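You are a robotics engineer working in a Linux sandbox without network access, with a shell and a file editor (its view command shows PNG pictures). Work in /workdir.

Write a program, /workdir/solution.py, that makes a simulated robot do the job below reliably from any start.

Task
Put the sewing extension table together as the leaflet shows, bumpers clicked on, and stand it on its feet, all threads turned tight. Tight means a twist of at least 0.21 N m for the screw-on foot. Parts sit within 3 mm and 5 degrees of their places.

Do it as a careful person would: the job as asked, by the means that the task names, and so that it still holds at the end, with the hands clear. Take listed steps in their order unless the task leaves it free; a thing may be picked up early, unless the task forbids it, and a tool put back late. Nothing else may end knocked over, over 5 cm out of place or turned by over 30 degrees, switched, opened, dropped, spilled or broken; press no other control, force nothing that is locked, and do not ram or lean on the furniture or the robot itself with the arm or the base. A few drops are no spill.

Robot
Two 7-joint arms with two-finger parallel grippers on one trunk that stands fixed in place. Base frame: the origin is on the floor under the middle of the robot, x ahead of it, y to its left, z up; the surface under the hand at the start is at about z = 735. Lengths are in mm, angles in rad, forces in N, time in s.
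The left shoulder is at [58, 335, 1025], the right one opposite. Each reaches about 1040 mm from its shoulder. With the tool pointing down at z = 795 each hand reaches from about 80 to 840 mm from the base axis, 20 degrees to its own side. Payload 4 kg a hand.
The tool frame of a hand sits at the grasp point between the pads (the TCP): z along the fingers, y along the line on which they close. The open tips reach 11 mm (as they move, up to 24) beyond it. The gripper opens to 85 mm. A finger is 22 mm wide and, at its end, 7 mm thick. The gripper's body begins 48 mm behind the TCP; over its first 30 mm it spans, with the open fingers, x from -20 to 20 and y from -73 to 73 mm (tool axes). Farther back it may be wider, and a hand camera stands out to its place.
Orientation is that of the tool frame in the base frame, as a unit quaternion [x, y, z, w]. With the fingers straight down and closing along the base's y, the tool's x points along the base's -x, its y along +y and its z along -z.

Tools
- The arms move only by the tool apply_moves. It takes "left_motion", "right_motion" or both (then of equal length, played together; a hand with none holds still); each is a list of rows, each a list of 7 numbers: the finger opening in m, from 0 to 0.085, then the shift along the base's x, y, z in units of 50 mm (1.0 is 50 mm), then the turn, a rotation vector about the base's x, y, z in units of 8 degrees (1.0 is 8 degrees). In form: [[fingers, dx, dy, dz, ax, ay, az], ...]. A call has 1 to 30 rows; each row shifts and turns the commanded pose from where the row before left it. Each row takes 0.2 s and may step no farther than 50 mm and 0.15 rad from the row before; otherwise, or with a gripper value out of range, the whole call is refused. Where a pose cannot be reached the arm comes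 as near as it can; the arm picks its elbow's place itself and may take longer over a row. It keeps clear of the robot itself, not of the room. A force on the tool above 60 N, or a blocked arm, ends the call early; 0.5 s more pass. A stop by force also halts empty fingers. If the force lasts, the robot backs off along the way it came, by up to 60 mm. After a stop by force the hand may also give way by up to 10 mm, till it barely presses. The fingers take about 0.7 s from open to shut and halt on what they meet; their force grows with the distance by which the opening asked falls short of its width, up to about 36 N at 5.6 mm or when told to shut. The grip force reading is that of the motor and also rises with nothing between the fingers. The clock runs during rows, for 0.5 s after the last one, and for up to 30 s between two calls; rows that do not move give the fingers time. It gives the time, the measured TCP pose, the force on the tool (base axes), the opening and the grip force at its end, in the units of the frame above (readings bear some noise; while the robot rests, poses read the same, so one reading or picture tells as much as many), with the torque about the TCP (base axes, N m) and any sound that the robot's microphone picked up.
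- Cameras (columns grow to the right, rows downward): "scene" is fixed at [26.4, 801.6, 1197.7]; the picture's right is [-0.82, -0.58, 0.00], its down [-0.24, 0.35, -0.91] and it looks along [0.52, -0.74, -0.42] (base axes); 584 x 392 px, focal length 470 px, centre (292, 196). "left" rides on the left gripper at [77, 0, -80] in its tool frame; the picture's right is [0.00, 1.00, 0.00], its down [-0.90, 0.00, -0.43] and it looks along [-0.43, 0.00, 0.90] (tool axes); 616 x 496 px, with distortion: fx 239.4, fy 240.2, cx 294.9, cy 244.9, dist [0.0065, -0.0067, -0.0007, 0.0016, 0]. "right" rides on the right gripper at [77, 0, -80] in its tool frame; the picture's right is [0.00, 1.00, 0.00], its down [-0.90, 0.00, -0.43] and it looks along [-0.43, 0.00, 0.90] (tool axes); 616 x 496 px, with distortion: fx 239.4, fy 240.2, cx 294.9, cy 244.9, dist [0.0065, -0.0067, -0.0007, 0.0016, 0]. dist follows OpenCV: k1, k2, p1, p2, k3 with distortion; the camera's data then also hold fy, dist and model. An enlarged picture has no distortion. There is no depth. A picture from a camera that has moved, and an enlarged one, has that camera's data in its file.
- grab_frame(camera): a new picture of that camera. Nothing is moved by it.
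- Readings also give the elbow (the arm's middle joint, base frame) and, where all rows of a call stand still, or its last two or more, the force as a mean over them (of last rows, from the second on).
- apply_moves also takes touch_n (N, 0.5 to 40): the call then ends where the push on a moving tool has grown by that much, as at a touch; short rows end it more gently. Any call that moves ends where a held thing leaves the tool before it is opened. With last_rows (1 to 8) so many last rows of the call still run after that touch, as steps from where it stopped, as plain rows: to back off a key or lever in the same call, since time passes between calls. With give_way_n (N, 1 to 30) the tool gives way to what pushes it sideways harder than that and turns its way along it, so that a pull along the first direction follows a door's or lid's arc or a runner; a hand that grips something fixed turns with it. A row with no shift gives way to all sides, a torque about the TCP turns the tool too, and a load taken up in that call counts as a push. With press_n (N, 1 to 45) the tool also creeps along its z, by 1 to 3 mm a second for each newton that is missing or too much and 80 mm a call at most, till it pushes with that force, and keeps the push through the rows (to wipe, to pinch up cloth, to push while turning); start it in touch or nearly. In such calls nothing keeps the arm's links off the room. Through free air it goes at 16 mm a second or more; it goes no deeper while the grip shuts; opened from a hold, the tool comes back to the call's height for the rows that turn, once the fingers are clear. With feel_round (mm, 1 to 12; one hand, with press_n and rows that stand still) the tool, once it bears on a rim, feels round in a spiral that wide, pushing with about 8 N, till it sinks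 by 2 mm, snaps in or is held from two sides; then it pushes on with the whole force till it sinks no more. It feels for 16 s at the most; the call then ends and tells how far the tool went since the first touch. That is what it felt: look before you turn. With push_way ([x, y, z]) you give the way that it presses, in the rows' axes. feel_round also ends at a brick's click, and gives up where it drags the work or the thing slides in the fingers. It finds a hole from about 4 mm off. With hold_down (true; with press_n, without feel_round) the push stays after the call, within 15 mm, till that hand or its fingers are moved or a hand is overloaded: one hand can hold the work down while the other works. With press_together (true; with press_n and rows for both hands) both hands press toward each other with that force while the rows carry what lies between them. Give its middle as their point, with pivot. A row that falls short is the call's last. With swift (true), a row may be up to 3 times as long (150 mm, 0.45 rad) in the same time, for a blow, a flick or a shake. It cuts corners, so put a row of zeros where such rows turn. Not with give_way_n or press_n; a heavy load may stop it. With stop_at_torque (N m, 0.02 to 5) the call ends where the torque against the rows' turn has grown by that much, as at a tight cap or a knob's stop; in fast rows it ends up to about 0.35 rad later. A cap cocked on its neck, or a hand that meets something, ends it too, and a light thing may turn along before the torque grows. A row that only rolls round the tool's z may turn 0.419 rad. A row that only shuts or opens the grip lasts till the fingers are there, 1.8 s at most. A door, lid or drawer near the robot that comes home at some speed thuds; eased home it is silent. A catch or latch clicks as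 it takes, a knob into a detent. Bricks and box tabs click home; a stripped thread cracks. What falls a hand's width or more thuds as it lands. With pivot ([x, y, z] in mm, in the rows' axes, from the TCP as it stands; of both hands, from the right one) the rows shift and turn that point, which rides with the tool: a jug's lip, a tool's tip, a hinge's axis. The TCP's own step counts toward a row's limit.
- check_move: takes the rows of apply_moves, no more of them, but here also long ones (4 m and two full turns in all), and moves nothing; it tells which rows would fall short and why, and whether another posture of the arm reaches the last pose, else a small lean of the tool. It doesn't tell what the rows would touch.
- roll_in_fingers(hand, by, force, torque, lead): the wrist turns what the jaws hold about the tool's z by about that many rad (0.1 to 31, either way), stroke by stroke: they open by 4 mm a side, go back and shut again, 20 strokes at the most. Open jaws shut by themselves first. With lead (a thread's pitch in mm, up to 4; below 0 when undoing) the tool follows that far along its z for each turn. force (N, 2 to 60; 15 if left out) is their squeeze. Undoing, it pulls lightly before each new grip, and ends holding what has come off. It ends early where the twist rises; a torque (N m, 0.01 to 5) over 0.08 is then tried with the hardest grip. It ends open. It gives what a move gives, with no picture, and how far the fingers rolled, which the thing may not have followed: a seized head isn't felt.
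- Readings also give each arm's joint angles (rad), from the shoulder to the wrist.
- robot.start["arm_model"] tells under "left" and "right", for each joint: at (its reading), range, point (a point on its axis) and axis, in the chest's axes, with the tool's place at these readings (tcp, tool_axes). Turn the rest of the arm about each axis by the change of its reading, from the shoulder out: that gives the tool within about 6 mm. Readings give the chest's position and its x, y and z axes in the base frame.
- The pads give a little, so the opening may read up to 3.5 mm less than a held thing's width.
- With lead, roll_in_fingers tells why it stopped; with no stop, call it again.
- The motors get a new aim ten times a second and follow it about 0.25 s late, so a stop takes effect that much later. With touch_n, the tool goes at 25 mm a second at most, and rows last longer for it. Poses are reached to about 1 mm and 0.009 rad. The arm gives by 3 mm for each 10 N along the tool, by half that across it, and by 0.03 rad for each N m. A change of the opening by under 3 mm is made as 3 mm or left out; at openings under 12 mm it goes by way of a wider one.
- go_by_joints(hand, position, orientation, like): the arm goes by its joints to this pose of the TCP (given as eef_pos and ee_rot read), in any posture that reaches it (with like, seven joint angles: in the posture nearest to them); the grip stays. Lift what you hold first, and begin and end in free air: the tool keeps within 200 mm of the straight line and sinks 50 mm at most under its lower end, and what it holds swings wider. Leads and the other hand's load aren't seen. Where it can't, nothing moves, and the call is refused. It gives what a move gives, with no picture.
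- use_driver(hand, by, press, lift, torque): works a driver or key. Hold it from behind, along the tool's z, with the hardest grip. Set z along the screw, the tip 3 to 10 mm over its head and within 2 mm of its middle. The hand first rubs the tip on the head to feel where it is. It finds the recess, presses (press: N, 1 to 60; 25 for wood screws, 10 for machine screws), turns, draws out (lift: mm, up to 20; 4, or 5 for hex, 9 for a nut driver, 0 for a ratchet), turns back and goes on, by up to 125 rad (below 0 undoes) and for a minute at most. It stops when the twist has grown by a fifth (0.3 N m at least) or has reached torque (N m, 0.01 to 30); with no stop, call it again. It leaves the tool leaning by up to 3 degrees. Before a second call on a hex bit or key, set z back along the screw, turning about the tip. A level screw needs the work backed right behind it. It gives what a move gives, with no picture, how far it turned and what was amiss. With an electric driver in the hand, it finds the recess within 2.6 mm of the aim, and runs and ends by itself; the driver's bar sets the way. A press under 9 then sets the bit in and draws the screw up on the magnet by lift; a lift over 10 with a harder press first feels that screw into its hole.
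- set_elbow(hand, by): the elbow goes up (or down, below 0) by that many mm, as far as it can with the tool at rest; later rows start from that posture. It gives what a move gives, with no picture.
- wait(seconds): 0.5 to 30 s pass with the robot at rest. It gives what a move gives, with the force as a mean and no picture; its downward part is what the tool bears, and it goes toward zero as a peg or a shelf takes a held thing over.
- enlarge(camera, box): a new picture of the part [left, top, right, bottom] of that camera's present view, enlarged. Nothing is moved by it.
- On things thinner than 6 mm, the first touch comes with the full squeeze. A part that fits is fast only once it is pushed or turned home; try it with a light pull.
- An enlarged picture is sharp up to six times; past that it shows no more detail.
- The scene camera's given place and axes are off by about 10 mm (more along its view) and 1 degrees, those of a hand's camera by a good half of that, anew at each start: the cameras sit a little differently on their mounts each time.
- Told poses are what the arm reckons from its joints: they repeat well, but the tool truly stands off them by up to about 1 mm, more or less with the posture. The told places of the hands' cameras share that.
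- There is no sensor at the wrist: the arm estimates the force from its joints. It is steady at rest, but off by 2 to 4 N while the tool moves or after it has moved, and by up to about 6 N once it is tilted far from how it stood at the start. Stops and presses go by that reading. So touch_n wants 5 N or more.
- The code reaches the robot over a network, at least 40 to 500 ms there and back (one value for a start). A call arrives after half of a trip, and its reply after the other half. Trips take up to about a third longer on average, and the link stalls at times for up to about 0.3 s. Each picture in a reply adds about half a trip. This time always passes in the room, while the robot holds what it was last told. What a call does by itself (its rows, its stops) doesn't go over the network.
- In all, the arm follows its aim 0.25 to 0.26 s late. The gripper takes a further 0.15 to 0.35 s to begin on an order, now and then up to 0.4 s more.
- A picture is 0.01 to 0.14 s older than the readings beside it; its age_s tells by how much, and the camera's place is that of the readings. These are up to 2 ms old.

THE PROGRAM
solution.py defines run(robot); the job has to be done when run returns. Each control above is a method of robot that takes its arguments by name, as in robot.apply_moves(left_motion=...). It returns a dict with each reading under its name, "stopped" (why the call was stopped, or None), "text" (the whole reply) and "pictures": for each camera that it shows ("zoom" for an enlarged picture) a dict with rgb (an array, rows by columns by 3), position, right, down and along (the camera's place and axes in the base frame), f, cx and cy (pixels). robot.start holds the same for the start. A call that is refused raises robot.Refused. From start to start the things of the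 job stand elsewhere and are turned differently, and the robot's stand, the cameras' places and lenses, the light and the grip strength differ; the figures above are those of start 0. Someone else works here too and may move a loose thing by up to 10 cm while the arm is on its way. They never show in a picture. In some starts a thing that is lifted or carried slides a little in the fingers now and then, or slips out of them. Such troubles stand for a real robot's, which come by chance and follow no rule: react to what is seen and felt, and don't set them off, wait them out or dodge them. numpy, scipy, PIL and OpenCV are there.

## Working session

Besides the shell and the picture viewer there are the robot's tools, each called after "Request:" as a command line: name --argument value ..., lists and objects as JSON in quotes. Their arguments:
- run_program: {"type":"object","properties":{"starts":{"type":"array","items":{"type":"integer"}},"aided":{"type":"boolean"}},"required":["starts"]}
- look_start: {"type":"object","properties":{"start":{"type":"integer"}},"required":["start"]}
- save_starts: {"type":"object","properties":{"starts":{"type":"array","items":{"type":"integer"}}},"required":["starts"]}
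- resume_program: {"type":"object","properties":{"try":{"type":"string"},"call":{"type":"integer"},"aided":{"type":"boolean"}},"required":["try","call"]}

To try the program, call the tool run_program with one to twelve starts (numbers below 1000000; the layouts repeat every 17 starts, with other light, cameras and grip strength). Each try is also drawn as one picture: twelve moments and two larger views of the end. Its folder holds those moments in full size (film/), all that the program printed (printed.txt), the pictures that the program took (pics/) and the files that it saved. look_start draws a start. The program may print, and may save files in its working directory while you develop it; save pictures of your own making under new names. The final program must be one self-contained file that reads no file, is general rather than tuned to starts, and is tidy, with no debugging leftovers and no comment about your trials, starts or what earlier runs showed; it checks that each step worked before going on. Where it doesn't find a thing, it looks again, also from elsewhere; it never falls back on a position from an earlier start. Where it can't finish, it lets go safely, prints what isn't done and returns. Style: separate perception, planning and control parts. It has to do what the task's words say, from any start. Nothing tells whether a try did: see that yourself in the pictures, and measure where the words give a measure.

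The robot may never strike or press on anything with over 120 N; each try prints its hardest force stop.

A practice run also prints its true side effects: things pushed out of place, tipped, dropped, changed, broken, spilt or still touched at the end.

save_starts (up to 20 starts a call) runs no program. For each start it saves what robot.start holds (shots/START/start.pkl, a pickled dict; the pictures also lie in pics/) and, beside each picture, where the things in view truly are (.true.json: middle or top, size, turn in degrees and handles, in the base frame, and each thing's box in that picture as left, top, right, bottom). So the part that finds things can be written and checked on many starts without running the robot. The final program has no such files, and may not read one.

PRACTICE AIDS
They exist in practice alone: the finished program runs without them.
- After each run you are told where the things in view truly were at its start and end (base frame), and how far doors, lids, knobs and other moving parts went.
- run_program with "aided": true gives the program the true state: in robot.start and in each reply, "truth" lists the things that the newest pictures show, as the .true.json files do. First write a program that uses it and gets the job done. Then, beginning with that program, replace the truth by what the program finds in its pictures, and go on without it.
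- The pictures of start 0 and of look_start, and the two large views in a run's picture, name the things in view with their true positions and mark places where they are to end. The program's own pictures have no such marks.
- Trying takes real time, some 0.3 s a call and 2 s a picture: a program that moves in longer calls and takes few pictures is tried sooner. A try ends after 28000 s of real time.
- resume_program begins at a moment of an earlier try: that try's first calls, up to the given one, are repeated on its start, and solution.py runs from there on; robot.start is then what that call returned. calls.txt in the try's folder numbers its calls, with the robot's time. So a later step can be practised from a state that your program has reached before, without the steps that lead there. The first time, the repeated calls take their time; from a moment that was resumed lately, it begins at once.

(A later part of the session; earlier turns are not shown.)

```bash
cd /workdir; ls; ls dev dev/src; wc -l dev/src/*.py; cat dev/build.py; cat dev/src/00_head.py dev/src/10_geometry.py
```

```text
dev
pics
runs
shots
solution.py
start0
tools
view
dev:
__pycache__
base.py
build.py
collect.py
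data.py
geom0.py
geom1.py
geom2.py
hand.py
kin0.py
room.py
src
vis0.py
x4.npy

dev/src:
00_head.py
10_geometry.py
12_robot_model.py
14_parts.py
20_views.py
22_fitting.py
24_searching.py
30_routes.py
40_arms.py
   21 dev/src/00_head.py
  185 dev/src/10_geometry.py
  115 dev/src/12_robot_model.py
  108 dev/src/14_parts.py
  113 dev/src/20_views.py
  180 dev/src/22_fitting.py
  130 dev/src/24_searching.py
   69 dev/src/30_routes.py
  143 dev/src/40_arms.py
 1064 total
"""build.py [devmodule...]  -> solution.py (with the named dev modules appended)"""
import sys,glob,os
def source(extra=()):
    files=sorted(glob.glob('/workdir/dev/src/*.py'))+[f'/workdir/dev/{e}.py' for e in extra]
    return '\n\n\n'.join(open(f).read().strip('\n') for f in files)+'\n'
def load(extra=()):
    import types
    src=source(extra); open('/tmp/sol_dev.py','w').write(src)
    m=types.ModuleType('solution'); m.__file__='/tmp/sol_dev.py'; sys.modules['solution']=m
    exec(compile(src,'/tmp/sol_dev.py','exec'),m.__dict__); return m
if __name__=='__main__':
    src=source(sys.argv[1:]); compile(src,'solution.py','exec'); open('/workdir/solution.py','w').write(src); print(len(src.split('\n')),'lines')
"""Puts the sewing extension table together and stands it on its feet.

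The file has five parts: models, perception, planning, control and the job itself.
Lengths are in mm, angles in rad, forces in N and twists in N m.
"""
import functools
import itertools
from dataclasses import dataclass, field

import cv2
import numpy as np
from scipy import ndimage
from scipy.spatial.transform import Rotation


class Setback(Exception):
    """A step went wrong in a way that a fresh look and another try may mend."""


class GaveUp(Exception):
    """The job cannot be finished."""
# ======================================================================================
# Models: geometry
# ======================================================================================

X, Y, Z = np.eye(3)
DEG = np.pi / 180


def length(vectors):
    return np.sqrt(np.sum(np.square(vectors), axis=-1))


def unit(vectors):
    return vectors / np.maximum(length(vectors), 1e-12)[..., None]


def level(vector):
    """The horizontal part of a vector."""
    return vector * (X + Y)


def heading(angle):
    """Horizontal unit vectors at the given angles from x."""
    return np.stack([np.cos(angle), np.sin(angle), np.zeros_like(angle)], axis=-1)


def circle(count):
    return heading(np.arange(count) * 2 * np.pi / count)


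def turn(vector):
    """The rotation matrix of a rotation vector."""
    return cv2.Rodrigues(np.asarray(vector, float))[0]


def turn_of(matrix):
    """The rotation vector of a rotation matrix."""
    return Rotation.from_matrix(matrix).as_rotvec()


def angle_between(a, b):
    return np.arctan2(length(np.cross(a, b)), np.dot(a, b))


def swing(a, b):
    """The shortest rotation vector that takes direction a to direction b."""
    return unit(np.cross(a, b)) * angle_between(a, b)


def axes(z, x):
    """Right-handed axes with this z, and with an x as near to the given one as can be."""
    z = unit(z)
    y = unit(np.cross(z, x))
    return np.column_stack([np.cross(y, z), y, z])


class Pose:
    """A frame: origin p and axes R (as columns) in an outer frame."""

    def __init__(self, p=(0, 0, 0), R=np.eye(3)):
        self.p, self.R = np.array(p, float), np.array(R, float)
        self.x, self.y, self.z = self.R.T

    def __matmul__(self, other):
        return Pose(self.put(other.p), self.R @ other.R)

    def inverse(self):
        return Pose(-self.p @ self.R, self.R.T)

    def put(self, points):
        """Points of this frame, in the outer frame."""
        return np.asarray(points) @ self.R.T + self.p

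    def take(self, points):
        """Points of the outer frame, in this frame."""
        return (points - self.p) @ self.R

    def shifted(self, shift):
        return Pose(self.p + shift, self.R)

    def at_height(self, height):
        return self.shifted(Z * (height - self.p[2]))

    def turned(self, vector, about=None):
        """Turned by a rotation vector of the outer frame, about a point or the own origin."""
        about, matrix = self.p if about is None else about, turn(vector)
        return Pose(about + matrix @ (self.p - about), matrix @ self.R)


def spread(low, high, step):
    """Evenly spaced values from low to high, at most a step apart."""
    return np.linspace(low, high, int(np.ceil((high - low) / step)) + 1)


def crossing(start, ray, half):
    """The range of t in which start + t * ray lies between -half and half."""
    ray = np.where(abs(ray) < 1e-9, 1e-9, ray)
    a, b = (-half - start) / ray, (half - start) / ray
    return np.minimum(a, b), np.maximum(a, b)


class Solid:
    """A convex body that is centred on its pose and reaches `half` along each axis."""

    def __init__(self, pose, half):
        self.pose, self.half = pose, np.array(half, float)

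    def moved(self, pose):
        return type(self)(pose @ self.pose, self.half)

    def distance(self, points):
        """How far the points lie outside the body; below zero inside it."""
        excess = self.excess(self.pose.take(points))
        return length(np.maximum(excess, 0)) + np.minimum(excess.max(axis=-1), 0)

    def hides(self, eye, points, margin):
        """Which points the body, grown by a margin, hides from the eye."""
        start = self.pose.take(eye)
        enter, leave = self.passage(start, self.pose.take(points) - start, self.half + margin)
        return np.maximum(enter, 0) < np.minimum(leave, 1)

    def skin(self, step):
        """Points all over the surface."""
        grid = np.stack(np.meshgrid(*[spread(-h, h, step) for h in self.half]), axis=-1).reshape(-1, 3)
        return self.pose.put(self.wrap(grid[(abs(grid) > self.half - 1e-6).any(axis=1)]))


class Box(Solid):
    @staticmethod
    def spanning(x, y, z):
        ends = np.array([x, y, z], float)
        return Box(Pose(ends.mean(axis=1)), np.ptp(ends, axis=1) / 2)

    def excess(self, points):
        return abs(points) - self.half

    def passage(self, start, rays, half):
        enter, leave = crossing(start, rays, half)
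        return enter.max(axis=-1), leave.min(axis=-1)

    def wrap(self, points):
        return points


class Cylinder(Solid):
    @staticmethod
    def spanning(radius, z, x=0, y=0):
        return Cylinder(Pose((x, y, np.mean(z))), (radius, radius, np.ptp(z) / 2))

    def excess(self, points):
        return np.stack([length(points[..., :2]), abs(points[..., 2])], axis=-1) - self.half[1:]

    def passage(self, start, rays, half):
        pace = np.maximum(length(rays[..., :2]), 1e-9)
        nearest = -(rays[..., :2] @ start[:2]) / pace ** 2
        miss = length(start[:2] + nearest[..., None] * rays[..., :2])
        chord = np.sqrt(np.maximum(half[0] ** 2 - miss ** 2, 0)) / pace
        enter, leave = crossing(start[2], rays[..., 2], half[2])
        return np.maximum(enter, nearest - chord), np.minimum(leave, nearest + chord)

    def wrap(self, points):
        flat = level(points)
        return points - flat + unit(flat) * abs(flat).max(axis=1, keepdims=True)


def placed(solids, pose):
    return [solid.moved(pose) for solid in solids]


def hidden(solids, eye, points, margin):
    """Which points any of the solids hides from the eye."""
    result = np.zeros(points.shape[:-1], bool)
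    for solid in solids:
        result |= solid.hides(eye, points, margin)
    return result


def gap(solids, points, enough=30.0):
    """The least distance between solids and points, counted up to `enough`."""
    centre = (points.min(axis=0) + points.max(axis=0)) / 2
    radius = length(points - centre).max()
    for solid in solids:
        if solid.distance(centre) - radius < enough:
            enough = min(enough, solid.distance(points).min())
    return enough
```

```bash
cd /workdir; cat dev/src/12_robot_model.py dev/src/14_parts.py
```

```text
# ======================================================================================
# Models: the robot
# ======================================================================================

FULLY_OPEN = 85.0
PAD_HALF_WIDTH = 11.0
ARM_RADIUS = 52.0
HAND_BODY = [
    Cylinder.spanning(39, (-170, -108)),
    Box.spanning((-57, -33), (-18, 18), (-126, -88)),
    Box.spanning((30, 101), (-16, 16), (-125, -89)),
    Box.spanning((-46, 80), (-46, 46), (-215, -150)),
]


def tip_reach(opening):
    """How far the finger tips reach beyond the TCP."""
    return float(np.interp(opening, (20, 30, 45, 60, 85), (24, 23.5, 21.8, 19, 11.1)))


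def finger_solids(opening):
    """Tips, pads, knuckles and links of both fingers, in the tool frame."""
    tip, inner, solids = tip_reach(opening), opening / 2, []
    for sign in (-1, 1):
        for half_width, y, z in ((PAD_HALF_WIDTH, (inner, inner + 7), (tip - 7, tip)),
                                 (PAD_HALF_WIDTH, (inner, inner + 13.5), (tip - 44, tip - 7)),
                                 (20, (inner, inner + 38), (tip - 62, tip - 40)),
                                 (20, (7, 64 + 0.15 * opening), (-110, tip - 62))):
            solids.append(Box.spanning((-half_width, half_width), sign * np.array(y), z))
    return solids


def hand_solids(opening):
    return finger_solids(opening) + HAND_BODY + [Box.spanning((-36, 36), (-40, 40), (-110, -70))]


@functools.lru_cache(maxsize=None)
def hand_patches(opening):
    """Points on each solid of the hand, densest where it comes nearest to things."""
    return [solid.skin(np.interp(solid.pose.p[2], (-150, -70, 0), (22, 12, 5.5)))
            for solid in hand_solids(opening)]


def hand_skin(opening):
    return np.vstack(hand_patches(round(opening)))


class Chain:
    """The kinematics of one arm. Postures keep the elbow above the line from shoulder to wrist."""

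    MARGIN = np.array([0.1, 0.1, 0.1, 0.06, 0.1, 0.08, 0.12])
    LEAST_BEND = 0.3

    def __init__(self, start, side):
        model = start["arm_model"][side]
        chest = Pose(start["chest position"], np.transpose(start["chest axes"]))
        self.rest = np.array(model["at"])
        self.low, self.high = np.transpose(model["range"]) + [self.MARGIN, -self.MARGIN]
        self.low[3] = self.LEAST_BEND
        self.points = chest.put(model["point"])
        self.axes = unit(np.array(model["axis"]) @ chest.R.T)
        self.tool = chest @ Pose(model["tcp"], axes(np.array(model["tool_axes"][2]), model["tool_axes"][0]))
        self.shoulder = np.array([*self.points[0, :2], self.points[1, 2]])
        self.cross = np.array([np.cross(np.eye(3), axis) for axis in self.axes])

    def forward(self, joints):
        """The tool's pose, and a point and the axis of each joint."""
        change = (joints - self.rest)[:, None, None]
        turns = np.eye(3) + np.sin(change) * self.cross + (1 - np.cos(change)) * (self.cross @ self.cross)
        matrix, shift, points, joint_axes = np.eye(3), np.zeros(3), np.empty((7, 3)), np.empty((7, 3))
        for i in range(7):
            points[i], joint_axes[i] = matrix @ self.points[i] + shift, matrix @ self.axes[i]
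            matrix = matrix @ turns[i]
            shift = points[i] - matrix @ self.points[i]
        return Pose(shift, matrix) @ self.tool, points, joint_axes

    def guess(self, pose):
        """A posture close to the one that reaches a pose, or None if it lies out of reach."""
        upper, fore = length(self.points[3] - self.points[1]), length(self.points[5] - self.points[3])
        wrist = pose.p - pose.z * length(self.tool.p - self.points[5]) - self.shoulder
        span = length(wrist)
        if not upper - fore < span < upper + fore:
            return None
        bend = np.arccos((span ** 2 - upper ** 2 - fore ** 2) / (2 * upper * fore))
        lean = angle_between(Z, wrist) - np.arcsin(fore * np.sin(bend) / span)
        joints = np.array([np.arctan2(wrist[1], wrist[0]) * np.sign(self.axes[0, 2]), lean, 0, bend, 0, 0, 0])
        tool, _, joint_axes = self.forward(joints)
        hinge = swing(tool.z, pose.z)
        along, across = hinge @ joint_axes[5], hinge @ np.cross(joint_axes[4], joint_axes[5])
        sense = -1 if along < -0.5 * abs(across) else 1
        joints[4:6] = np.arctan2(sense * across, sense * along), sense * length(hinge)
        tool, _, joint_axes = self.forward(joints)
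        joints[6] = swing(tool.x, pose.x) @ joint_axes[6]
        return joints

    def reach(self, pose, near=None):
        """The joint angles for a pose, within their ranges; None if there are none."""
        joints = self.guess(pose) if near is None else np.array(near)
        if joints is None:
            return None
        for _ in range(25):
            tool, points, joint_axes = self.forward(joints)
            error = np.r_[(pose.p - tool.p) / 300, cv2.Rodrigues(pose.R @ tool.R.T)[0].ravel()]
            if abs(error).max() < 2e-3:
                return joints if np.all((self.low < joints) & (joints < self.high)) else None
            slopes = np.vstack([np.cross(joint_axes, tool.p - points).T / 300, joint_axes.T]) * (1, 1, 0.2, 1, 1, 1, 1)
            step = slopes.T @ np.linalg.solve(slopes @ slopes.T + 2e-4 * np.eye(6), error) * (1, 1, 0.2, 1, 1, 1, 1)
            joints = joints + step * min(1, 0.5 / abs(step).max())
        return None

    def bones(self, joints):
        """Points along the middle of the arm, from its foot to the hand's flange."""
        tool, points, _ = self.forward(joints)
        corners = [self.shoulder - 250 * Z, self.shoulder, points[3], points[5], tool.put((0, 0, -190))]
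        return np.vstack([np.linspace(a, b, 10) for a, b in zip(corners, corners[1:])])
# ======================================================================================
# Models: the kit and the workplace
# ======================================================================================

@dataclass(eq=False)
class Kind:
    """A kind of part. Its frame lies at its middle, with z away from the top when it is fitted."""

    name: str
    solids: list
    tint: str           # the picture channel in which it stands out
    places: list        # where its underside sits, in the top's frame
    mouth: float        # how high above the top's face it meets its stud or pin
    reversible: bool    # whether it fits either way up

    def __post_init__(self):
        self.skin = np.vstack([solid.skin(4) for solid in self.solids])
        _, self.width, self.height = np.ptp(self.skin, axis=0)


PLATE = 5.5
STUD_HEIGHT, PIN_HEIGHT = 62.0, 10.5
STUDS = [(x, y) for x in (-125, 125) for y in (-85, 85)]
PINS = [(38, -28), (38, 28)]
BRACE_HOLES, BRACE_HOLE_RADIUS = (-125, 125), 5.0
TOP_SOLIDS = [Box.spanning((-150, 50), (-110, 110), (-PLATE, 0)),
              Box.spanning((50, 150), (45, 110), (-PLATE, 0)),
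              Box.spanning((50, 150), (-110, -45), (-PLATE, 0))]
TOP_POSTS = ([Cylinder.spanning(4, (0, STUD_HEIGHT), x, y) for x, y in STUDS]
             + [Cylinder.spanning(3.5, (0, PIN_HEIGHT), x, y) for x, y in PINS])

BUMPER = Kind("bumper", [Cylinder.spanning(9, (-8, 8))], "red",
              [(x, y, 0) for x, y in PINS], PIN_HEIGHT, False)
BRACE = Kind("brace", [Box.spanning((-140, 140), (-11, 11), (-4, 4))], "light",
             [(0, -85, 0), (0, 85, 0)], STUD_HEIGHT, True)
LEG = Kind("leg", [Cylinder.spanning(11, (-23, 23))], "teal",
           [(x, y, 8) for x, y in STUDS], STUD_HEIGHT, True)
FOOT = Kind("foot", [Cylinder.spanning(14.3, (-9, 4)), Cylinder.spanning(12, (4, 9))], "dark",
            [(x, y, 54) for x, y in STUDS], STUD_HEIGHT, False)
KINDS = (BUMPER, BRACE, LEG, FOOT)
TABLE_HEIGHT = PLATE + 54 + FOOT.height

# The board's frame lies on the middle of its face, with x away from the robot.
BENCH_HEIGHT = 735.0
BOARD_HALF, BOARD_THICKNESS = np.array([170.0, 400.0]), 9.0
BOARD = Box.spanning((-170, 170), (-400, 400), (-BOARD_THICKNESS, 0))
BENCH = Box.spanning((-260, 900), (-900, 900), (-100, -BOARD_THICKNESS))
WORK_AREA = np.array([260.0, 560.0])
# The hands stay clear of the leaflet's side of the bench, and of what stands past its ends.
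FAR_SIDE = Box.spanning((0, 400), (-900, 900), (-300, 310)).moved(Pose((205, 0, 0), turn(26 * DEG * Y)))
BENCH_ENDS = [Box.spanning((-900, 900), (-1200, -610), (-100, 1000)),
              Box.spanning((-260, 900), (600, 1200), (-100, 70))]


@dataclass(eq=False)
class Part:
    kind: Kind
    pose: Pose

    def solids(self):
        return placed(self.kind.solids, self.pose)


@dataclass(eq=False)
class Seat:
    """The place of one part on the top."""

    kind: Kind
    pose: Pose
    filled: bool = False
    tight: bool = False


@dataclass
class Scene:
    """What is known of the workplace."""

    board: Pose = None
    top: Pose = None
    loose: list = field(default_factory=list)
    seats: list = field(default_factory=lambda: [Seat(kind, Pose(place + Z * kind.height / 2))
                                                 for kind in KINDS for place in kind.places])

    def fitted(self):
        """The parts that are on the top, in the top's frame."""
        return [Part(seat.kind, seat.pose) for seat in self.seats if seat.filled]

    def upper_solids(self):
        """All that stands on the top's face, in the top's frame."""
        return TOP_POSTS + [solid for part in self.fitted() for solid in part.solids()]

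    def ground(self):
        return placed([BOARD, BENCH], self.board)

    def surfaces(self):
        """What a loose part may rest on."""
        return self.ground() + placed(TOP_SOLIDS, self.top)

    def things(self, but=None):
        """Whatever stands on those surfaces, but for one loose part."""
        loose = [solid for part in self.loose if part is not but for solid in part.solids()]
        return placed(self.upper_solids(), self.top) + loose

    def floor_at(self, point):
        """The height of the surface under a point."""
        tops = [(solid.pose.p[2] + solid.half[2], solid) for solid in self.surfaces()]
        return max((height for height, solid in tops if solid.distance(level(point) + height * Z) < 0.5),
                   default=self.board.p[2] - BOARD_THICKNESS)
```

```bash
cd /workdir; cat dev/src/20_views.py dev/src/22_fitting.py
```

```text
# ======================================================================================
# Perception: cameras and pictures
# ======================================================================================

def told_pose(picture):
    return Pose(picture["position"], axes(np.array(picture["along"]), picture["right"]))


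class Lens:
    def __init__(self, picture):
        self.focal = np.array([picture["f"], picture.get("fy", picture["f"])])
        self.centre = np.array([picture["cx"], picture["cy"]]) - 0.5
        self.distortion = np.array(picture.get("dist", np.zeros(5)), float)
        self.size = np.array(picture["rgb"].shape[1::-1])

    def bend(self, flat):
        k1, k2, p1, p2, _ = self.distortion
        square = np.minimum(np.sum(flat ** 2, axis=-1, keepdims=True), 4)
        radial = square * (k1 + k2 * square) + 2 * (flat @ (p2, p1))[..., None]
        return flat * radial + square * np.array([p2, p1])

    def project(self, points):
        flat = points[..., :2] / np.maximum(points[..., 2:], 1e-3)
        return (flat + self.bend(flat)) * self.focal + self.centre

    def rays(self, pixels):
        seen = (pixels - self.centre) / self.focal
        flat = seen - self.bend(seen - self.bend(seen))
        return np.concatenate([flat, np.ones_like(flat[..., :1])], axis=-1)


class Camera:
    """A hand's camera: its told mount on the tool, and how far it truly sits off that."""

    def __init__(self, picture, tool):
        self.lens, self.error = Lens(picture), Pose()
        self.mount, self.samples = tool.inverse() @ told_pose(picture), 1
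        self.white = np.ones(3, np.float32)

    def note(self, picture, tool):
        """Averages the noise of the readings out of the told mount."""
        self.samples += 1
        mount = tool.inverse() @ told_pose(picture)
        self.mount = self.mount.shifted((mount.p - self.mount.p) / self.samples).turned(
            turn_of(mount.R @ self.mount.R.T) / self.samples)

    def pose(self, tool):
        return tool @ self.mount @ self.error


class View:
    """One picture, with the place of its camera and the pixels that the hands leave free."""

    def __init__(self, picture, camera, opening, other_hand):
        self.rgb, self.lens, self.camera = picture["rgb"], Lens(picture), camera
        self.told, self.opening, self.other_hand = told_pose(picture), opening, other_hand
        self.channels = {}

    @property
    def pose(self):
        return self.told @ self.camera.error

    @property
    def tool(self):
        return self.told @ self.camera.mount.inverse()

    def project(self, points):
        return self.lens.project(self.pose.take(points))

    def grain(self, points):
        """The width of a pixel at these points."""
        return np.maximum(self.pose.take(points)[..., 2], 1) / self.lens.focal[0]

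    def channel(self, name):
        """A one-channel picture in which things of the named tint have high values."""
        if name not in self.channels:
            self.channels[name] = self.free_pixels() if name == "free" else self.tinted(name)
        return self.channels[name]

    def tinted(self, name):
        red, green, blue = cv2.split(self.rgb.astype(np.float32) / self.camera.white)
        grey = (red + green + blue) / 3
        if name == "red":
            return (red - np.maximum(green, blue)) / (grey + 25)
        if name == "teal":
            return (np.minimum(green, blue) - red) / (grey + 25)
        if name == "dark":
            return -np.log(grey + 10)
        return grey / 100

    def free_pixels(self):
        mask = np.ones(self.lens.size[::-1], np.uint8)
        for tool, opening in ((self.tool, self.opening), self.other_hand):
            hand = self.pose.inverse() @ tool
            for patch in hand_patches(round(opening)):
                points = hand.put(patch)
                points = points[length(points[:, :2]) < 4 * points[:, 2]]
                if len(points) > 2:
                    cv2.fillConvexPoly(mask, cv2.convexHull(np.int32(self.lens.project(points).round())), 0)
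        margin = 3 + 2 * int(self.lens.focal[0] / 150)
        return cv2.erode(mask, np.ones((margin, margin), np.uint8), borderValue=0).astype(np.float32)

    def sample(self, name, pixels):
        grid = np.clip(pixels, -9, 9999).astype(np.float32).reshape(len(pixels), -1, 2)
        border = cv2.BORDER_CONSTANT if name == "free" else cv2.BORDER_REPLICATE
        values = cv2.remap(self.channel(name), grid, None, cv2.INTER_LINEAR, borderMode=border)
        return values.reshape(pixels.shape[:-1])

    def read(self, name, points):
        return self.sample(name, self.project(points))

    def sees(self, points):
        return self.read("free", points) > 0.99
# ======================================================================================
# Perception: fitting shapes to the edges in pictures
# ======================================================================================

FREE, FIXED = 1e3, 1e-6
ANY_POSE = (FREE, FREE, FREE, 1, 1, 1)
ON_A_FLOOR = (FREE, FREE, FIXED, FIXED, FIXED, 1)
LEAST_CONTRAST = {"light": 0.04, "dark": 0.08, "red": 0.1, "teal": 0.07}


def straight_edges(corners, step, trim):
    """Points and outward normals round an anticlockwise polygon, its corners left out."""
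    corners = np.column_stack([corners, np.zeros(len(corners))])
    points, outward = [], []
    for a, b in zip(corners, np.roll(corners, -1, axis=0)):
        run = spread(trim, length(b - a) - trim, step)
        points += list(a + run[:, None] * unit(b - a))
        outward += [np.cross(unit(b - a), Z)] * len(run)
    return np.array(points), np.array(outward)


def rectangle(x, y):
    return [(-x, -y), (x, -y), (x, y), (-x, y)]


@dataclass
class Slab:
    """A flat shape, known by the outline of the face that is turned to the camera."""

    points: np.ndarray
    outward: np.ndarray
    faces: tuple
    tint: str
    signed: bool        # whether it always has more of its tint than what lies round it
    with_walls: bool    # whether edges count that have their wall in view

    def edges(self, eye):
        """Points on the edges that show from the eye, their directions and outward normals."""
        keep = self.with_walls | (np.sum((eye - self.points) * self.outward, axis=1) < 0)
        face = max(self.faces) if eye[2] > np.mean(self.faces) else min(self.faces)
        return self.points[keep] + face * Z, np.cross(Z, self.outward[keep]), self.outward[keep]


@dataclass
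class Turned:
    """A round shape made of cylinders on one axis, known by its silhouette."""

    solids: list
    tint: str
    signed: bool = True

    def edges(self, eye):
        found, ring = [], circle(40)
        for solid in self.solids:
            radius, _, half = solid.half
            pieces = []
            for end in (-1, 1):
                rim = solid.pose.p + radius * ring + end * half * Z
                wall_shows = np.sum((eye - rim) * ring, axis=1) > 0
                keep = wall_shows != (end * (eye - rim)[:, 2] > 0)
                pieces.append(np.stack([rim, np.cross(Z, ring), ring + end * Z], axis=1)[keep])
            if length(level(eye)) > radius:
                aside = np.arccos(radius / length(level(eye)))
                count = int(2 * half * length(level(unit(eye))) / 2)
                heights = (np.arange(count) + 0.5) * 2 * half / max(count, 1) - half
                for normal in heading(np.arctan2(eye[1], eye[0]) + np.array([-aside, aside])):
                    side = solid.pose.p + radius * normal + heights[:, None] * Z
                    pieces.append(np.stack(np.broadcast_arrays(side, Z, normal), axis=1))
            pieces = np.vstack(pieces)
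            others = [other for other in self.solids if other is not solid]
            found.append(pieces[~hidden(others, eye, eye + 2 * (pieces[:, 0] - eye), 0)])
        return np.vstack(found).transpose(1, 0, 2)


def brace_shape():
    points, outward = straight_edges(rectangle(140, 11), 4, 3)
    holes = [x * X + BRACE_HOLE_RADIUS * circle(16) for x in BRACE_HOLES]
    return Slab(np.vstack([points] + holes), np.vstack([outward] + [-circle(16)] * 2), (-4, 4), "light", False, True)


TOP_OUTLINE = [(-150, -110), (150, -110), (150, -45), (50, -45), (50, 45), (150, 45), (150, 110), (-150, 110)]
TOP_SHAPE = Slab(*straight_edges(TOP_OUTLINE, 4, 16), (-PLATE, 0), "light", True, False)
BOARD_SHAPE = Slab(*straight_edges(rectangle(*BOARD_HALF), 10, 8), (-BOARD_THICKNESS, 0), "dark", True, False)
SHAPES = {kind: brace_shape() if kind is BRACE else Turned(kind.solids, kind.tint) for kind in KINDS}


@dataclass
class Sightings:
    """Edges that were found in one view: each is a plane through the camera's centre."""

    view: View
    points: np.ndarray      # on the shape, in its frame
    planes: np.ndarray      # normals, in the camera's frame
    contrast: np.ndarray
    grain: np.ndarray
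    sought: int

    def misses(self, pose):
        return np.sum(self.view.pose.take(pose.put(self.points)) * self.planes, axis=1)


def sight_edges(shape, pose, view, reach, screens):
    """Looks for the shape's edges within `reach` of where its pose puts them."""
    eye = view.pose.p
    local, along, outward = shape.edges(pose.take(eye))
    points = pose.put(local)
    if len(points) == 0:
        return None
    shows = view.sees(points)
    shows[shows] = ~hidden(screens, eye, points[shows] + 2 * unit(eye - points[shows]), 1.0)
    if shows.sum() < 5:
        return None
    local, points, along, outward = local[shows], points[shows], along[shows] @ pose.R.T, outward[shows] @ pose.R.T
    pixels, grain = view.project(points), view.grain(points)
    tangent = unit(view.project(points + 0.1 * along) - pixels)
    normal = tangent[:, ::-1] * (1, -1)
    normal *= np.sign(np.sum((view.project(points + 0.1 * outward) - pixels) * normal, axis=1))[:, None]

    step, counts = np.maximum(reach / grain / 8, 0.6), np.arange(-13, 14)
    width = np.clip(1 / grain, 1, 4)[:, None, None] * np.array([-1, -0.5, 0, 0.5, 1])
    grid = (pixels[:, None, None] + normal[:, None, None] * (step[:, None] * counts)[..., None, None]
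            + tangent[:, None, None] * width[..., None])
    profile = view.sample(shape.tint, grid).mean(axis=-1)
    slope = -5 * ndimage.gaussian_filter1d(profile, 1.4, axis=1, order=1)[:, 2:-2]
    slope = slope if shape.signed else abs(slope)
    before, here, after, counts = slope[:, :-2], slope[:, 1:-1], slope[:, 2:], counts[3:-3]
    nearness = np.exp(-(counts * step[:, None] / np.maximum(reach / grain, 2)[:, None]) ** 2)
    merit = np.sqrt(np.maximum(here, 0)) * nearness * (here >= before) * (here > after)
    best = np.arange(len(merit)), merit.argmax(axis=1)
    before, here, after = before[best], here[best], after[best]
    offset = counts[best[1]] + 0.5 * (before - after) / np.minimum(before - 2 * here + after, -1e-9)
    good = (merit[best] > 0) & (here > LEAST_CONTRAST[shape.tint])
    found = (pixels + normal * (offset * step)[:, None])[good]
    planes = unit(np.cross(view.lens.rays(found), view.lens.rays(found + tangent[good])))
    return Sightings(view, local[good], planes, here[good], grain[good], len(points))


@dataclass
class Fit:
    pose: Pose
    match: float = 0.0      # the share of the edges in view that were found where the pose puts them
    contrast: float = 0.0   # their mean contrast, in units of the least that counts
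    count: int = 0
    doubt: float = FREE     # how loosely the edges pin down the shape's middle


def fit_shape(shape, guess, views, reaches, freedom, screens=(), camera=None):
    """Moves a shape from a guess until its edges lie on those in the pictures.

    `freedom` is how far it may shift and turn along its own axes. A camera that is given has its
    mounting error fitted too.
    """
    stiffness = np.diag(np.r_[freedom, [8, 8, 8, 0.03, 0.03, 0.03] if camera else []] ** -2.0)
    change = np.r_[np.zeros(6), np.r_[camera.error.p, turn_of(camera.error.R)] if camera else []]
    pose = guess
    for reach in reaches:
        sightings = [s for s in (sight_edges(shape, pose, view, reach, screens) for view in views) if s]
        if not sightings:
            return Fit(pose)
        for _ in range(3):
            normal, pull = stiffness.copy(), -stiffness @ change
            for s in sightings:
                eye, points, misses = s.view.pose, pose.put(s.points), s.misses(pose)
                planes = s.planes @ eye.R.T
                slopes = [planes @ guess.R, np.cross(points - pose.p, planes) @ guess.R]
                if camera:
                    slopes += [-s.planes, -np.cross(eye.take(points), s.planes)]
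                slopes = np.hstack(slopes)
                weights = 0.1 / (np.maximum(reach / 5, 0.08 + 0.25 * s.grain) ** 2 + misses ** 2)
                normal += slopes.T @ (slopes * weights[:, None])
                pull -= slopes.T @ (weights * misses)
            change += np.linalg.solve(normal, pull)
            pose = guess @ Pose(change[:3], turn(change[3:6]))
            if camera:
                camera.error = Pose(change[6:9], turn(change[9:]))
    near = [abs(s.misses(pose)) < 0.45 + 0.5 * s.grain for s in sightings]
    count, sought = sum(n.sum() for n in near), sum(s.sought for s in sightings)
    contrast = sum(np.sqrt(s.contrast[n] / LEAST_CONTRAST[shape.tint]).sum() for s, n in zip(sightings, near))
    doubt = np.sqrt(np.linalg.eigvalsh(np.linalg.inv(normal)[:3, :3]).max())
    return Fit(pose, count / sought, (contrast / sought) ** 2, int(count), doubt)
```

```bash
cd /workdir; cat dev/src/24_searching.py dev/src/30_routes.py dev/src/40_arms.py
```

```text
# ======================================================================================
# Perception: searching the bench
# ======================================================================================

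class Plan:
    """A level grid over the bench, on to which pictures are laid."""

    def __init__(self, centre, half, step):
        xs, ys = (np.arange(-h, h + step / 2, step) for h in half)
        self.points = centre.put(np.stack(np.meshgrid(xs, ys, [0.0], indexing="ij"), axis=-1)[:, :, 0])
        self.centre, self.step = centre, step

    def blend(self, views, tint, rise, respond):
        """The mean response of the views at a height above the grid, and how many see each point."""
        total, count = 0.0, 0.0
        for view in views:
            pixels = view.project(self.points + rise * Z)
            free = cv2.erode(view.sample("free", pixels), np.ones((5, 5)))[..., None]
            total = total + free * np.atleast_3d(respond(view.sample(tint, pixels)))
            count = count + free
        return total / (count + 0.5), count[..., 0]


def search_outline(shape, views, height, yaws):
    """The level pose at a height where a shape's outline best matches the pictures."""
    plan, kernel_half = Plan(Pose((480, 50, height)), (440, 720), 4.0), int(length(shape.points).max() / 4) + 2

    def rise(image):
        slopes = np.stack(np.gradient(cv2.GaussianBlur(image, (0, 0), 1.2)), axis=-1)
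        return slopes / (length(slopes)[..., None] + 0.02)

    slopes = plan.blend(views, shape.tint, 0, rise)[0].astype(np.float32)
    best = (-np.inf, None)
    for yaw in yaws:
        matrix = turn(yaw * Z)
        cells = tuple(np.round(shape.points @ matrix.T / plan.step).astype(int)[:, :2].T + kernel_half)
        score = 0
        for axis in range(2):
            kernel = np.zeros((2 * kernel_half + 1,) * 2, np.float32)
            kernel[cells] = -(shape.outward @ matrix.T)[:, axis]
            score = score + cv2.filter2D(slopes[..., axis], -1, kernel, borderType=cv2.BORDER_CONSTANT)
        if score.max() > best[0]:
            best = (score.max(), Pose(plan.points[np.unravel_index(score.argmax(), score.shape)], matrix))
    return best[1]


def find_board(views):
    guess = search_outline(BOARD_SHAPE, views, BENCH_HEIGHT + BOARD_THICKNESS, np.arange(-30, 31, 1.5) * DEG)
    return fit_shape(BOARD_SHAPE, guess, views, (14, 10, 7, 5), ON_A_FLOOR)


def find_top(views, height):
    guess = search_outline(TOP_SHAPE, views, height, np.arange(0, 360, 3) * DEG)
    return fit_shape(TOP_SHAPE, guess, views, (14, 10, 7, 5), ON_A_FLOOR)


def calibrate(camera, top, views):
    """Finds how a camera sits on its mount, and its colour cast, from views of the top."""
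    fit = fit_shape(TOP_SHAPE, top, views, (12, 8, 5, 3, 2, 1, 1), (FREE, FREE, 3, 0.002, 0.002, 1), camera=camera)
    face, colours = fit.pose.put([(x, y, 0) for x in range(-100, 21, 20) for y in range(-60, 61, 20)]), []
    for view in views:
        columns, rows = view.project(face)[view.sees(face)].round().astype(int).T
        colours += [colour / colour.mean() for colour in view.rgb[rows, columns] if 60 < colour.max() < 245]
    if colours:
        camera.white = np.median(colours, axis=0).astype(np.float32)
    return fit


def find_spots(plan, views, tint, radius, longest, rises, most):
    """The points, strongest first, where the views agree on a spot of a tint and size."""
    width, span = (2 * int(size / plan.step) + 1 for size in (radius, longest))
    disc = cv2.getStructuringElement(cv2.MORPH_ELLIPSE, (width, width)).astype(np.float32)

    def stand_out(image):
        excess = np.minimum(*(cv2.morphologyEx(image, cv2.MORPH_TOPHAT, np.ones(line, np.uint8))
                              for line in ((span, 3), (3, span))))
        return cv2.filter2D(np.tanh(excess / (5 * LEAST_CONTRAST[tint])), -1, disc / disc.sum())

    volume = np.array([plan.blend(views, tint, rise, stand_out)[0][..., 0] for rise in rises])
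    strength, layer = volume.max(axis=0), volume.argmax(axis=0)
    strength = cv2.GaussianBlur(strength, (0, 0), 0.25 * radius / plan.step)
    peaks = (strength > 0.1) & (strength == ndimage.maximum_filter(strength, width + 2))
    points = plan.points[peaks] + np.array(rises)[layer[peaks], None] * Z
    return points[np.argsort(-strength[peaks])[:most]]


def resting_poses(scene, kind, point):
    """The ways in which a round part may rest near a point, each with its freedom."""
    ups = (Z,) if len(kind.solids) == 1 else (Z, -Z)
    floors = {round(scene.floor_at(point + shift), 1) for shift in 12 * circle(8)}
    for floor in floors:
        for up in ups:
            yield Pose(point, axes(up, X)).at_height(floor + kind.height / 2), (FREE, FREE, 0.5, 0.02, 0.02, 1)
        for way in circle(8)[:4 * len(ups)]:
            yield Pose(point, axes(way, Z)).at_height(floor + kind.width / 2), (0.5, FREE, FREE, 1, 0.03, 1)
    if len(floors) > 1:
        downhill = unit(-sum(way * scene.floor_at(point + 15 * way) for way in circle(16)))
        for up in ups:
            tipped = Pose(point, axes(up, downhill)).turned(30 * DEG * np.cross(Z, downhill))
            yield tipped.at_height(np.mean(list(floors)) + 0.6 * kind.height), (FREE, FREE, 3, 0.1, 0.15, 1)


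def merit(fit):
    return fit.match * fit.contrast ** 0.25 if fit.count > 15 else 0.0


def recognise(scene, kind, point, views, reaches):
    """The best fit of a round part near a point."""
    views = sorted((view for view in views if view.sees(point[None])[0]), key=lambda view: view.grain(point))[:5]
    return max((fit_shape(SHAPES[kind], guess, views, reaches, freedom)
                for guess, freedom in resting_poses(scene, kind, point)), key=merit)


def find_round_parts(scene, plan, views, kind, wanted):
    rises = np.array([-BOARD_THICKNESS, 0]) + min(kind.width, kind.height) / 2
    spots = find_spots(plan, views, kind.tint, kind.width / 2, max(kind.width, kind.height), rises, 30)
    spots = [spot for spot in spots if gap(scene.things(), spot[None]) > 4]
    return [recognise(scene, kind, spot, views, (9, 6, 3, 2)) for spot in spots[:2 * wanted + 4]]


def find_braces(plan, views):
    """Fits a brace to each pair of dark spots that lie as far apart as its holes."""
    spots, fits = find_spots(plan, views, "dark", BRACE_HOLE_RADIUS, 10, (-1, 3, 8, 13), 100), []
    for a, b in itertools.combinations(spots, 2):
        if abs(length(b - a) - np.ptp(BRACE_HOLES)) < 4:
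            guess = Pose((a + b) / 2, axes(np.cross(b - a, np.cross(Z, b - a)), b - a)).shifted(-BRACE.height / 2 * Z)
            near = [view for view in views if view.sees(guess.p[None])[0]]
            if fit_shape(SHAPES[BRACE], guess, near, (3,), (3, 3, 2, 0.01, 0.02, 0.02)).match > 0.25:
                fits.append(fit_shape(SHAPES[BRACE], guess, views, (4, 3, 2, 2), (5, 5, 5, 0.3, 0.1, 0.1)))
    return fits
# ======================================================================================
# Planning: room and routes
# ======================================================================================

CARRY_HEIGHT = 105.0    # of the lowest point of hand and load, above the board
LOOKOUT_HEIGHT = BENCH_HEIGHT + 265
TRUNK = Box.spanning((-150, 120), (-280, 280), (0, 1100))


def downward(point, facing):
    """A tool pose with the fingers straight down and the camera toward `facing`."""
    return Pose(point, axes(-Z, facing))


def park_pose(arm):
    shoulder = arm.chain.shoulder
    return downward(level(shoulder) + 290 * X + (LOOKOUT_HEIGHT + 20) * Z, -np.sign(shoulder[1]) * Y)


def arm_gap(arm, joints, other_joints):
    """The room between the two arms, hands and cameras included."""
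    def balls(chain, posture):
        hand = chain.forward(posture)[0].put([(0, 0, -20), (0, 30, -75), (0, -30, -75), (0, 0, -140),
                                              (55, 0, -108), (35, 0, -180)])
        return np.vstack([chain.bones(posture), hand])
    mine, theirs = balls(arm.chain, joints), balls(arm.other.chain, other_joints)
    return length(mine[:, None] - theirs).min() - 2 * ARM_RADIUS


class Router:
    """Finds ways through free air for one arm, with what it holds."""

    def __init__(self, scene, arm):
        self.scene, self.arm = scene, arm
        self.skin = arm.skin()
        self.walls = [TRUNK]
        if scene.board is None:
            self.walls.append(Box.spanning((150, 1500), (-1500, 1500), (0, BENCH_HEIGHT + 190)))
        else:
            self.walls += placed(BENCH_ENDS + [FAR_SIDE], scene.board) + scene.surfaces() + scene.things()

    def room(self, joints):
        tool = self.arm.chain.forward(joints)[0]
        return min(gap(self.walls, tool.put(self.skin)), arm_gap(self.arm, joints, self.arm.other.joints))

    def is_clear(self, start, end, need):
        count = int(abs(end - start) @ (40, 40, 10, 30, 15, 15, 8)) + 3
        return all(self.room(joints) > need for joints in np.linspace(start, end, count)[1:-1])

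    def route(self, start, end, need=None, depth=2):
        """Postures that lead from start to end with room to spare; None if none is found."""
        chain = self.arm.chain
        if need is None:
            need = min(12.0, self.room(start) - 2, self.room(end) - 2)
        if self.is_clear(start, end, need):
            return [end]
        if depth == 0:
            return None
        middle = (start + end) / 2
        tool = chain.forward(middle)[0]
        inward = unit(level(chain.shoulder + 380 * X - tool.p))
        for rise, pull in ((30, 0), (30, 60), (90, 0), (90, 120), (160, 160)):
            via = chain.reach(tool.shifted(rise * Z + pull * inward), middle)
            if via is not None and self.room(via) > need:
                first = self.route(start, via, need, depth - 1)
                second = first and self.route(via, end, need, depth - 1)
                if second:
                    return first + second
        return None
# ======================================================================================
# Control: the arms
# ======================================================================================

SHIFT_UNIT, TURN_UNIT, MOST_ROWS = 50.0, 8 * DEG, 30
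TOUCH = 8.0


class Link:
    """The robot's calls, and its newest readings."""

    def __init__(self, robot):
        self.robot, self.readings = robot, robot.start

    def call(self, name, **arguments):
        reply = getattr(self.robot, name)(**arguments)
        if "left_eef_pos" in reply:
            self.readings = reply
        return reply


class Arm:
    """One arm with its hand and camera."""

    def __init__(self, link, side):
        self.link, self.side, self.other = link, side, None
        self.chain = Chain(link.readings, side)
        self.camera = Camera(link.readings["pictures"][side], self.pose)
        self.asked_opening = min(self.opening, FULLY_OPEN)
        self.load = None    # the held part, posed in the tool frame

    def reading(self, name):
        return np.array(self.link.readings[f"{self.side}_{name}"], float)

    @property
    def pose(self):
        return Pose(self.reading("eef_pos"), Rotation.from_quat(self.reading("ee_rot")).as_matrix())

    @property
    def joints(self):
        return self.reading("joint angles")

    @property
    def opening(self):
        return float(self.reading("opening"))

    def skin(self):
        """Points on the hand and its load, in the tool frame."""
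        points = hand_skin(self.opening)
        return points if self.load is None else np.vstack([points, self.load.pose.put(self.load.kind.skin)])

    def row(self, shift=np.zeros(3), vector=np.zeros(3)):
        return [self.asked_opening / 1000, *map(float, shift / SHIFT_UNIT), *map(float, vector / TURN_UNIT)]

    def rows(self, start, end, pace=40.0, turn_pace=0.1):
        shift, vector = end.p - start.p, turn_of(end.R @ start.R.T)
        count = int(max(length(shift) / pace, length(vector) / turn_pace)) + 1
        return [self.row(shift / count, vector / count)] * count

    def play(self, rows, **options):
        """Runs rows of motion. Gives the reason if they were stopped."""
        for first in range(0, len(rows), MOST_ROWS):
            motion = {f"{self.side}_motion": rows[first:first + MOST_ROWS]}
            stopped = self.link.call("apply_moves", **motion, **options)["stopped"]
            if stopped:
                return stopped
        return None

    def move(self, pose, pace=40.0, **options):
        """Goes straight to a pose."""
        return self.play(self.rows(self.pose, pose, pace), **options)

    def shift(self, shift, pace=40.0, **options):
        return self.move(self.pose.shifted(shift), pace, **options)

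    def set_fingers(self, opening):
        self.asked_opening = float(np.clip(opening, 0, FULLY_OPEN))
        self.play([self.row()])

    def swing_to(self, joints, pose=None):
        """Goes by the joints to a posture. Gives the reason if it was stopped or refused."""
        pose = pose or self.chain.forward(joints)[0]
        try:
            return self.link.call("go_by_joints", hand=self.side, position=pose.p.tolist(), like=joints.tolist(),
                                  orientation=Rotation.from_matrix(pose.R).as_quat().tolist())["stopped"]
        except self.link.robot.Refused as refusal:
            return str(refusal)

    def look(self, point=None, radius=None):
        """A picture: the whole view, or an enlargement of a ball about a point."""
        if point is None:
            picture = self.link.call("grab_frame", camera=self.side)["pictures"][self.side]
            self.camera.note(picture, self.pose)
        else:
            lens, seen = self.camera.lens, self.camera.pose(self.pose).take(point)
            ring = lens.project(seen + radius * circle(8) @ axes(seen, X).T)
            half = np.clip(np.ptp(ring, axis=0) / 2, lens.size / 12, lens.size / 2)
            centre = np.clip(ring.mean(axis=0), half, lens.size - half)
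            box = [*map(float, centre - half), *map(float, centre + half)]
            picture = self.link.call("enlarge", camera=self.side, box=box)["pictures"]["zoom"]
        return View(picture, self.camera, self.opening, (self.other.pose, self.other.opening))


def make_arms(robot):
    link = Link(robot)
    left, right = Arm(link, "left"), Arm(link, "right")
    left.other, right.other = right, left
    return left, right


def carry_pose(scene, pose, skin):
    """The pose straight above a given one in which hand and load clear all that stands about."""
    if scene.board is None:
        return pose
    lowest = pose.put(skin)[:, 2].min()
    return pose.shifted(Z * max(0.0, scene.board.p[2] + CARRY_HEIGHT - lowest))


def rise(scene, arm):
    above = carry_pose(scene, arm.pose, arm.skin())
    if above.p[2] > arm.pose.p[2] + 15:
        arm.move(above, pace=25)


def travel(scene, arm, pose):
    """Takes the tool through free air to a pose at or above carrying height."""
    goal = arm.chain.reach(pose)
    if goal is None:
        raise Setback(f"the {arm.side} hand cannot reach there")
    route = Router(scene, arm).route(arm.joints, goal)
    if route is None:
        raise Setback(f"no free way for the {arm.side} hand")
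    for joints in route:
        stopped = arm.swing_to(joints, pose if joints is goal else None)
        if stopped:
            raise Setback(f"the {arm.side} hand was stopped on its way: {stopped}")


def park(scene, arm):
    pose = park_pose(arm)
    if length(arm.pose.p - pose.p) > 20:
        rise(scene, arm)
        travel(scene, arm, pose)
```

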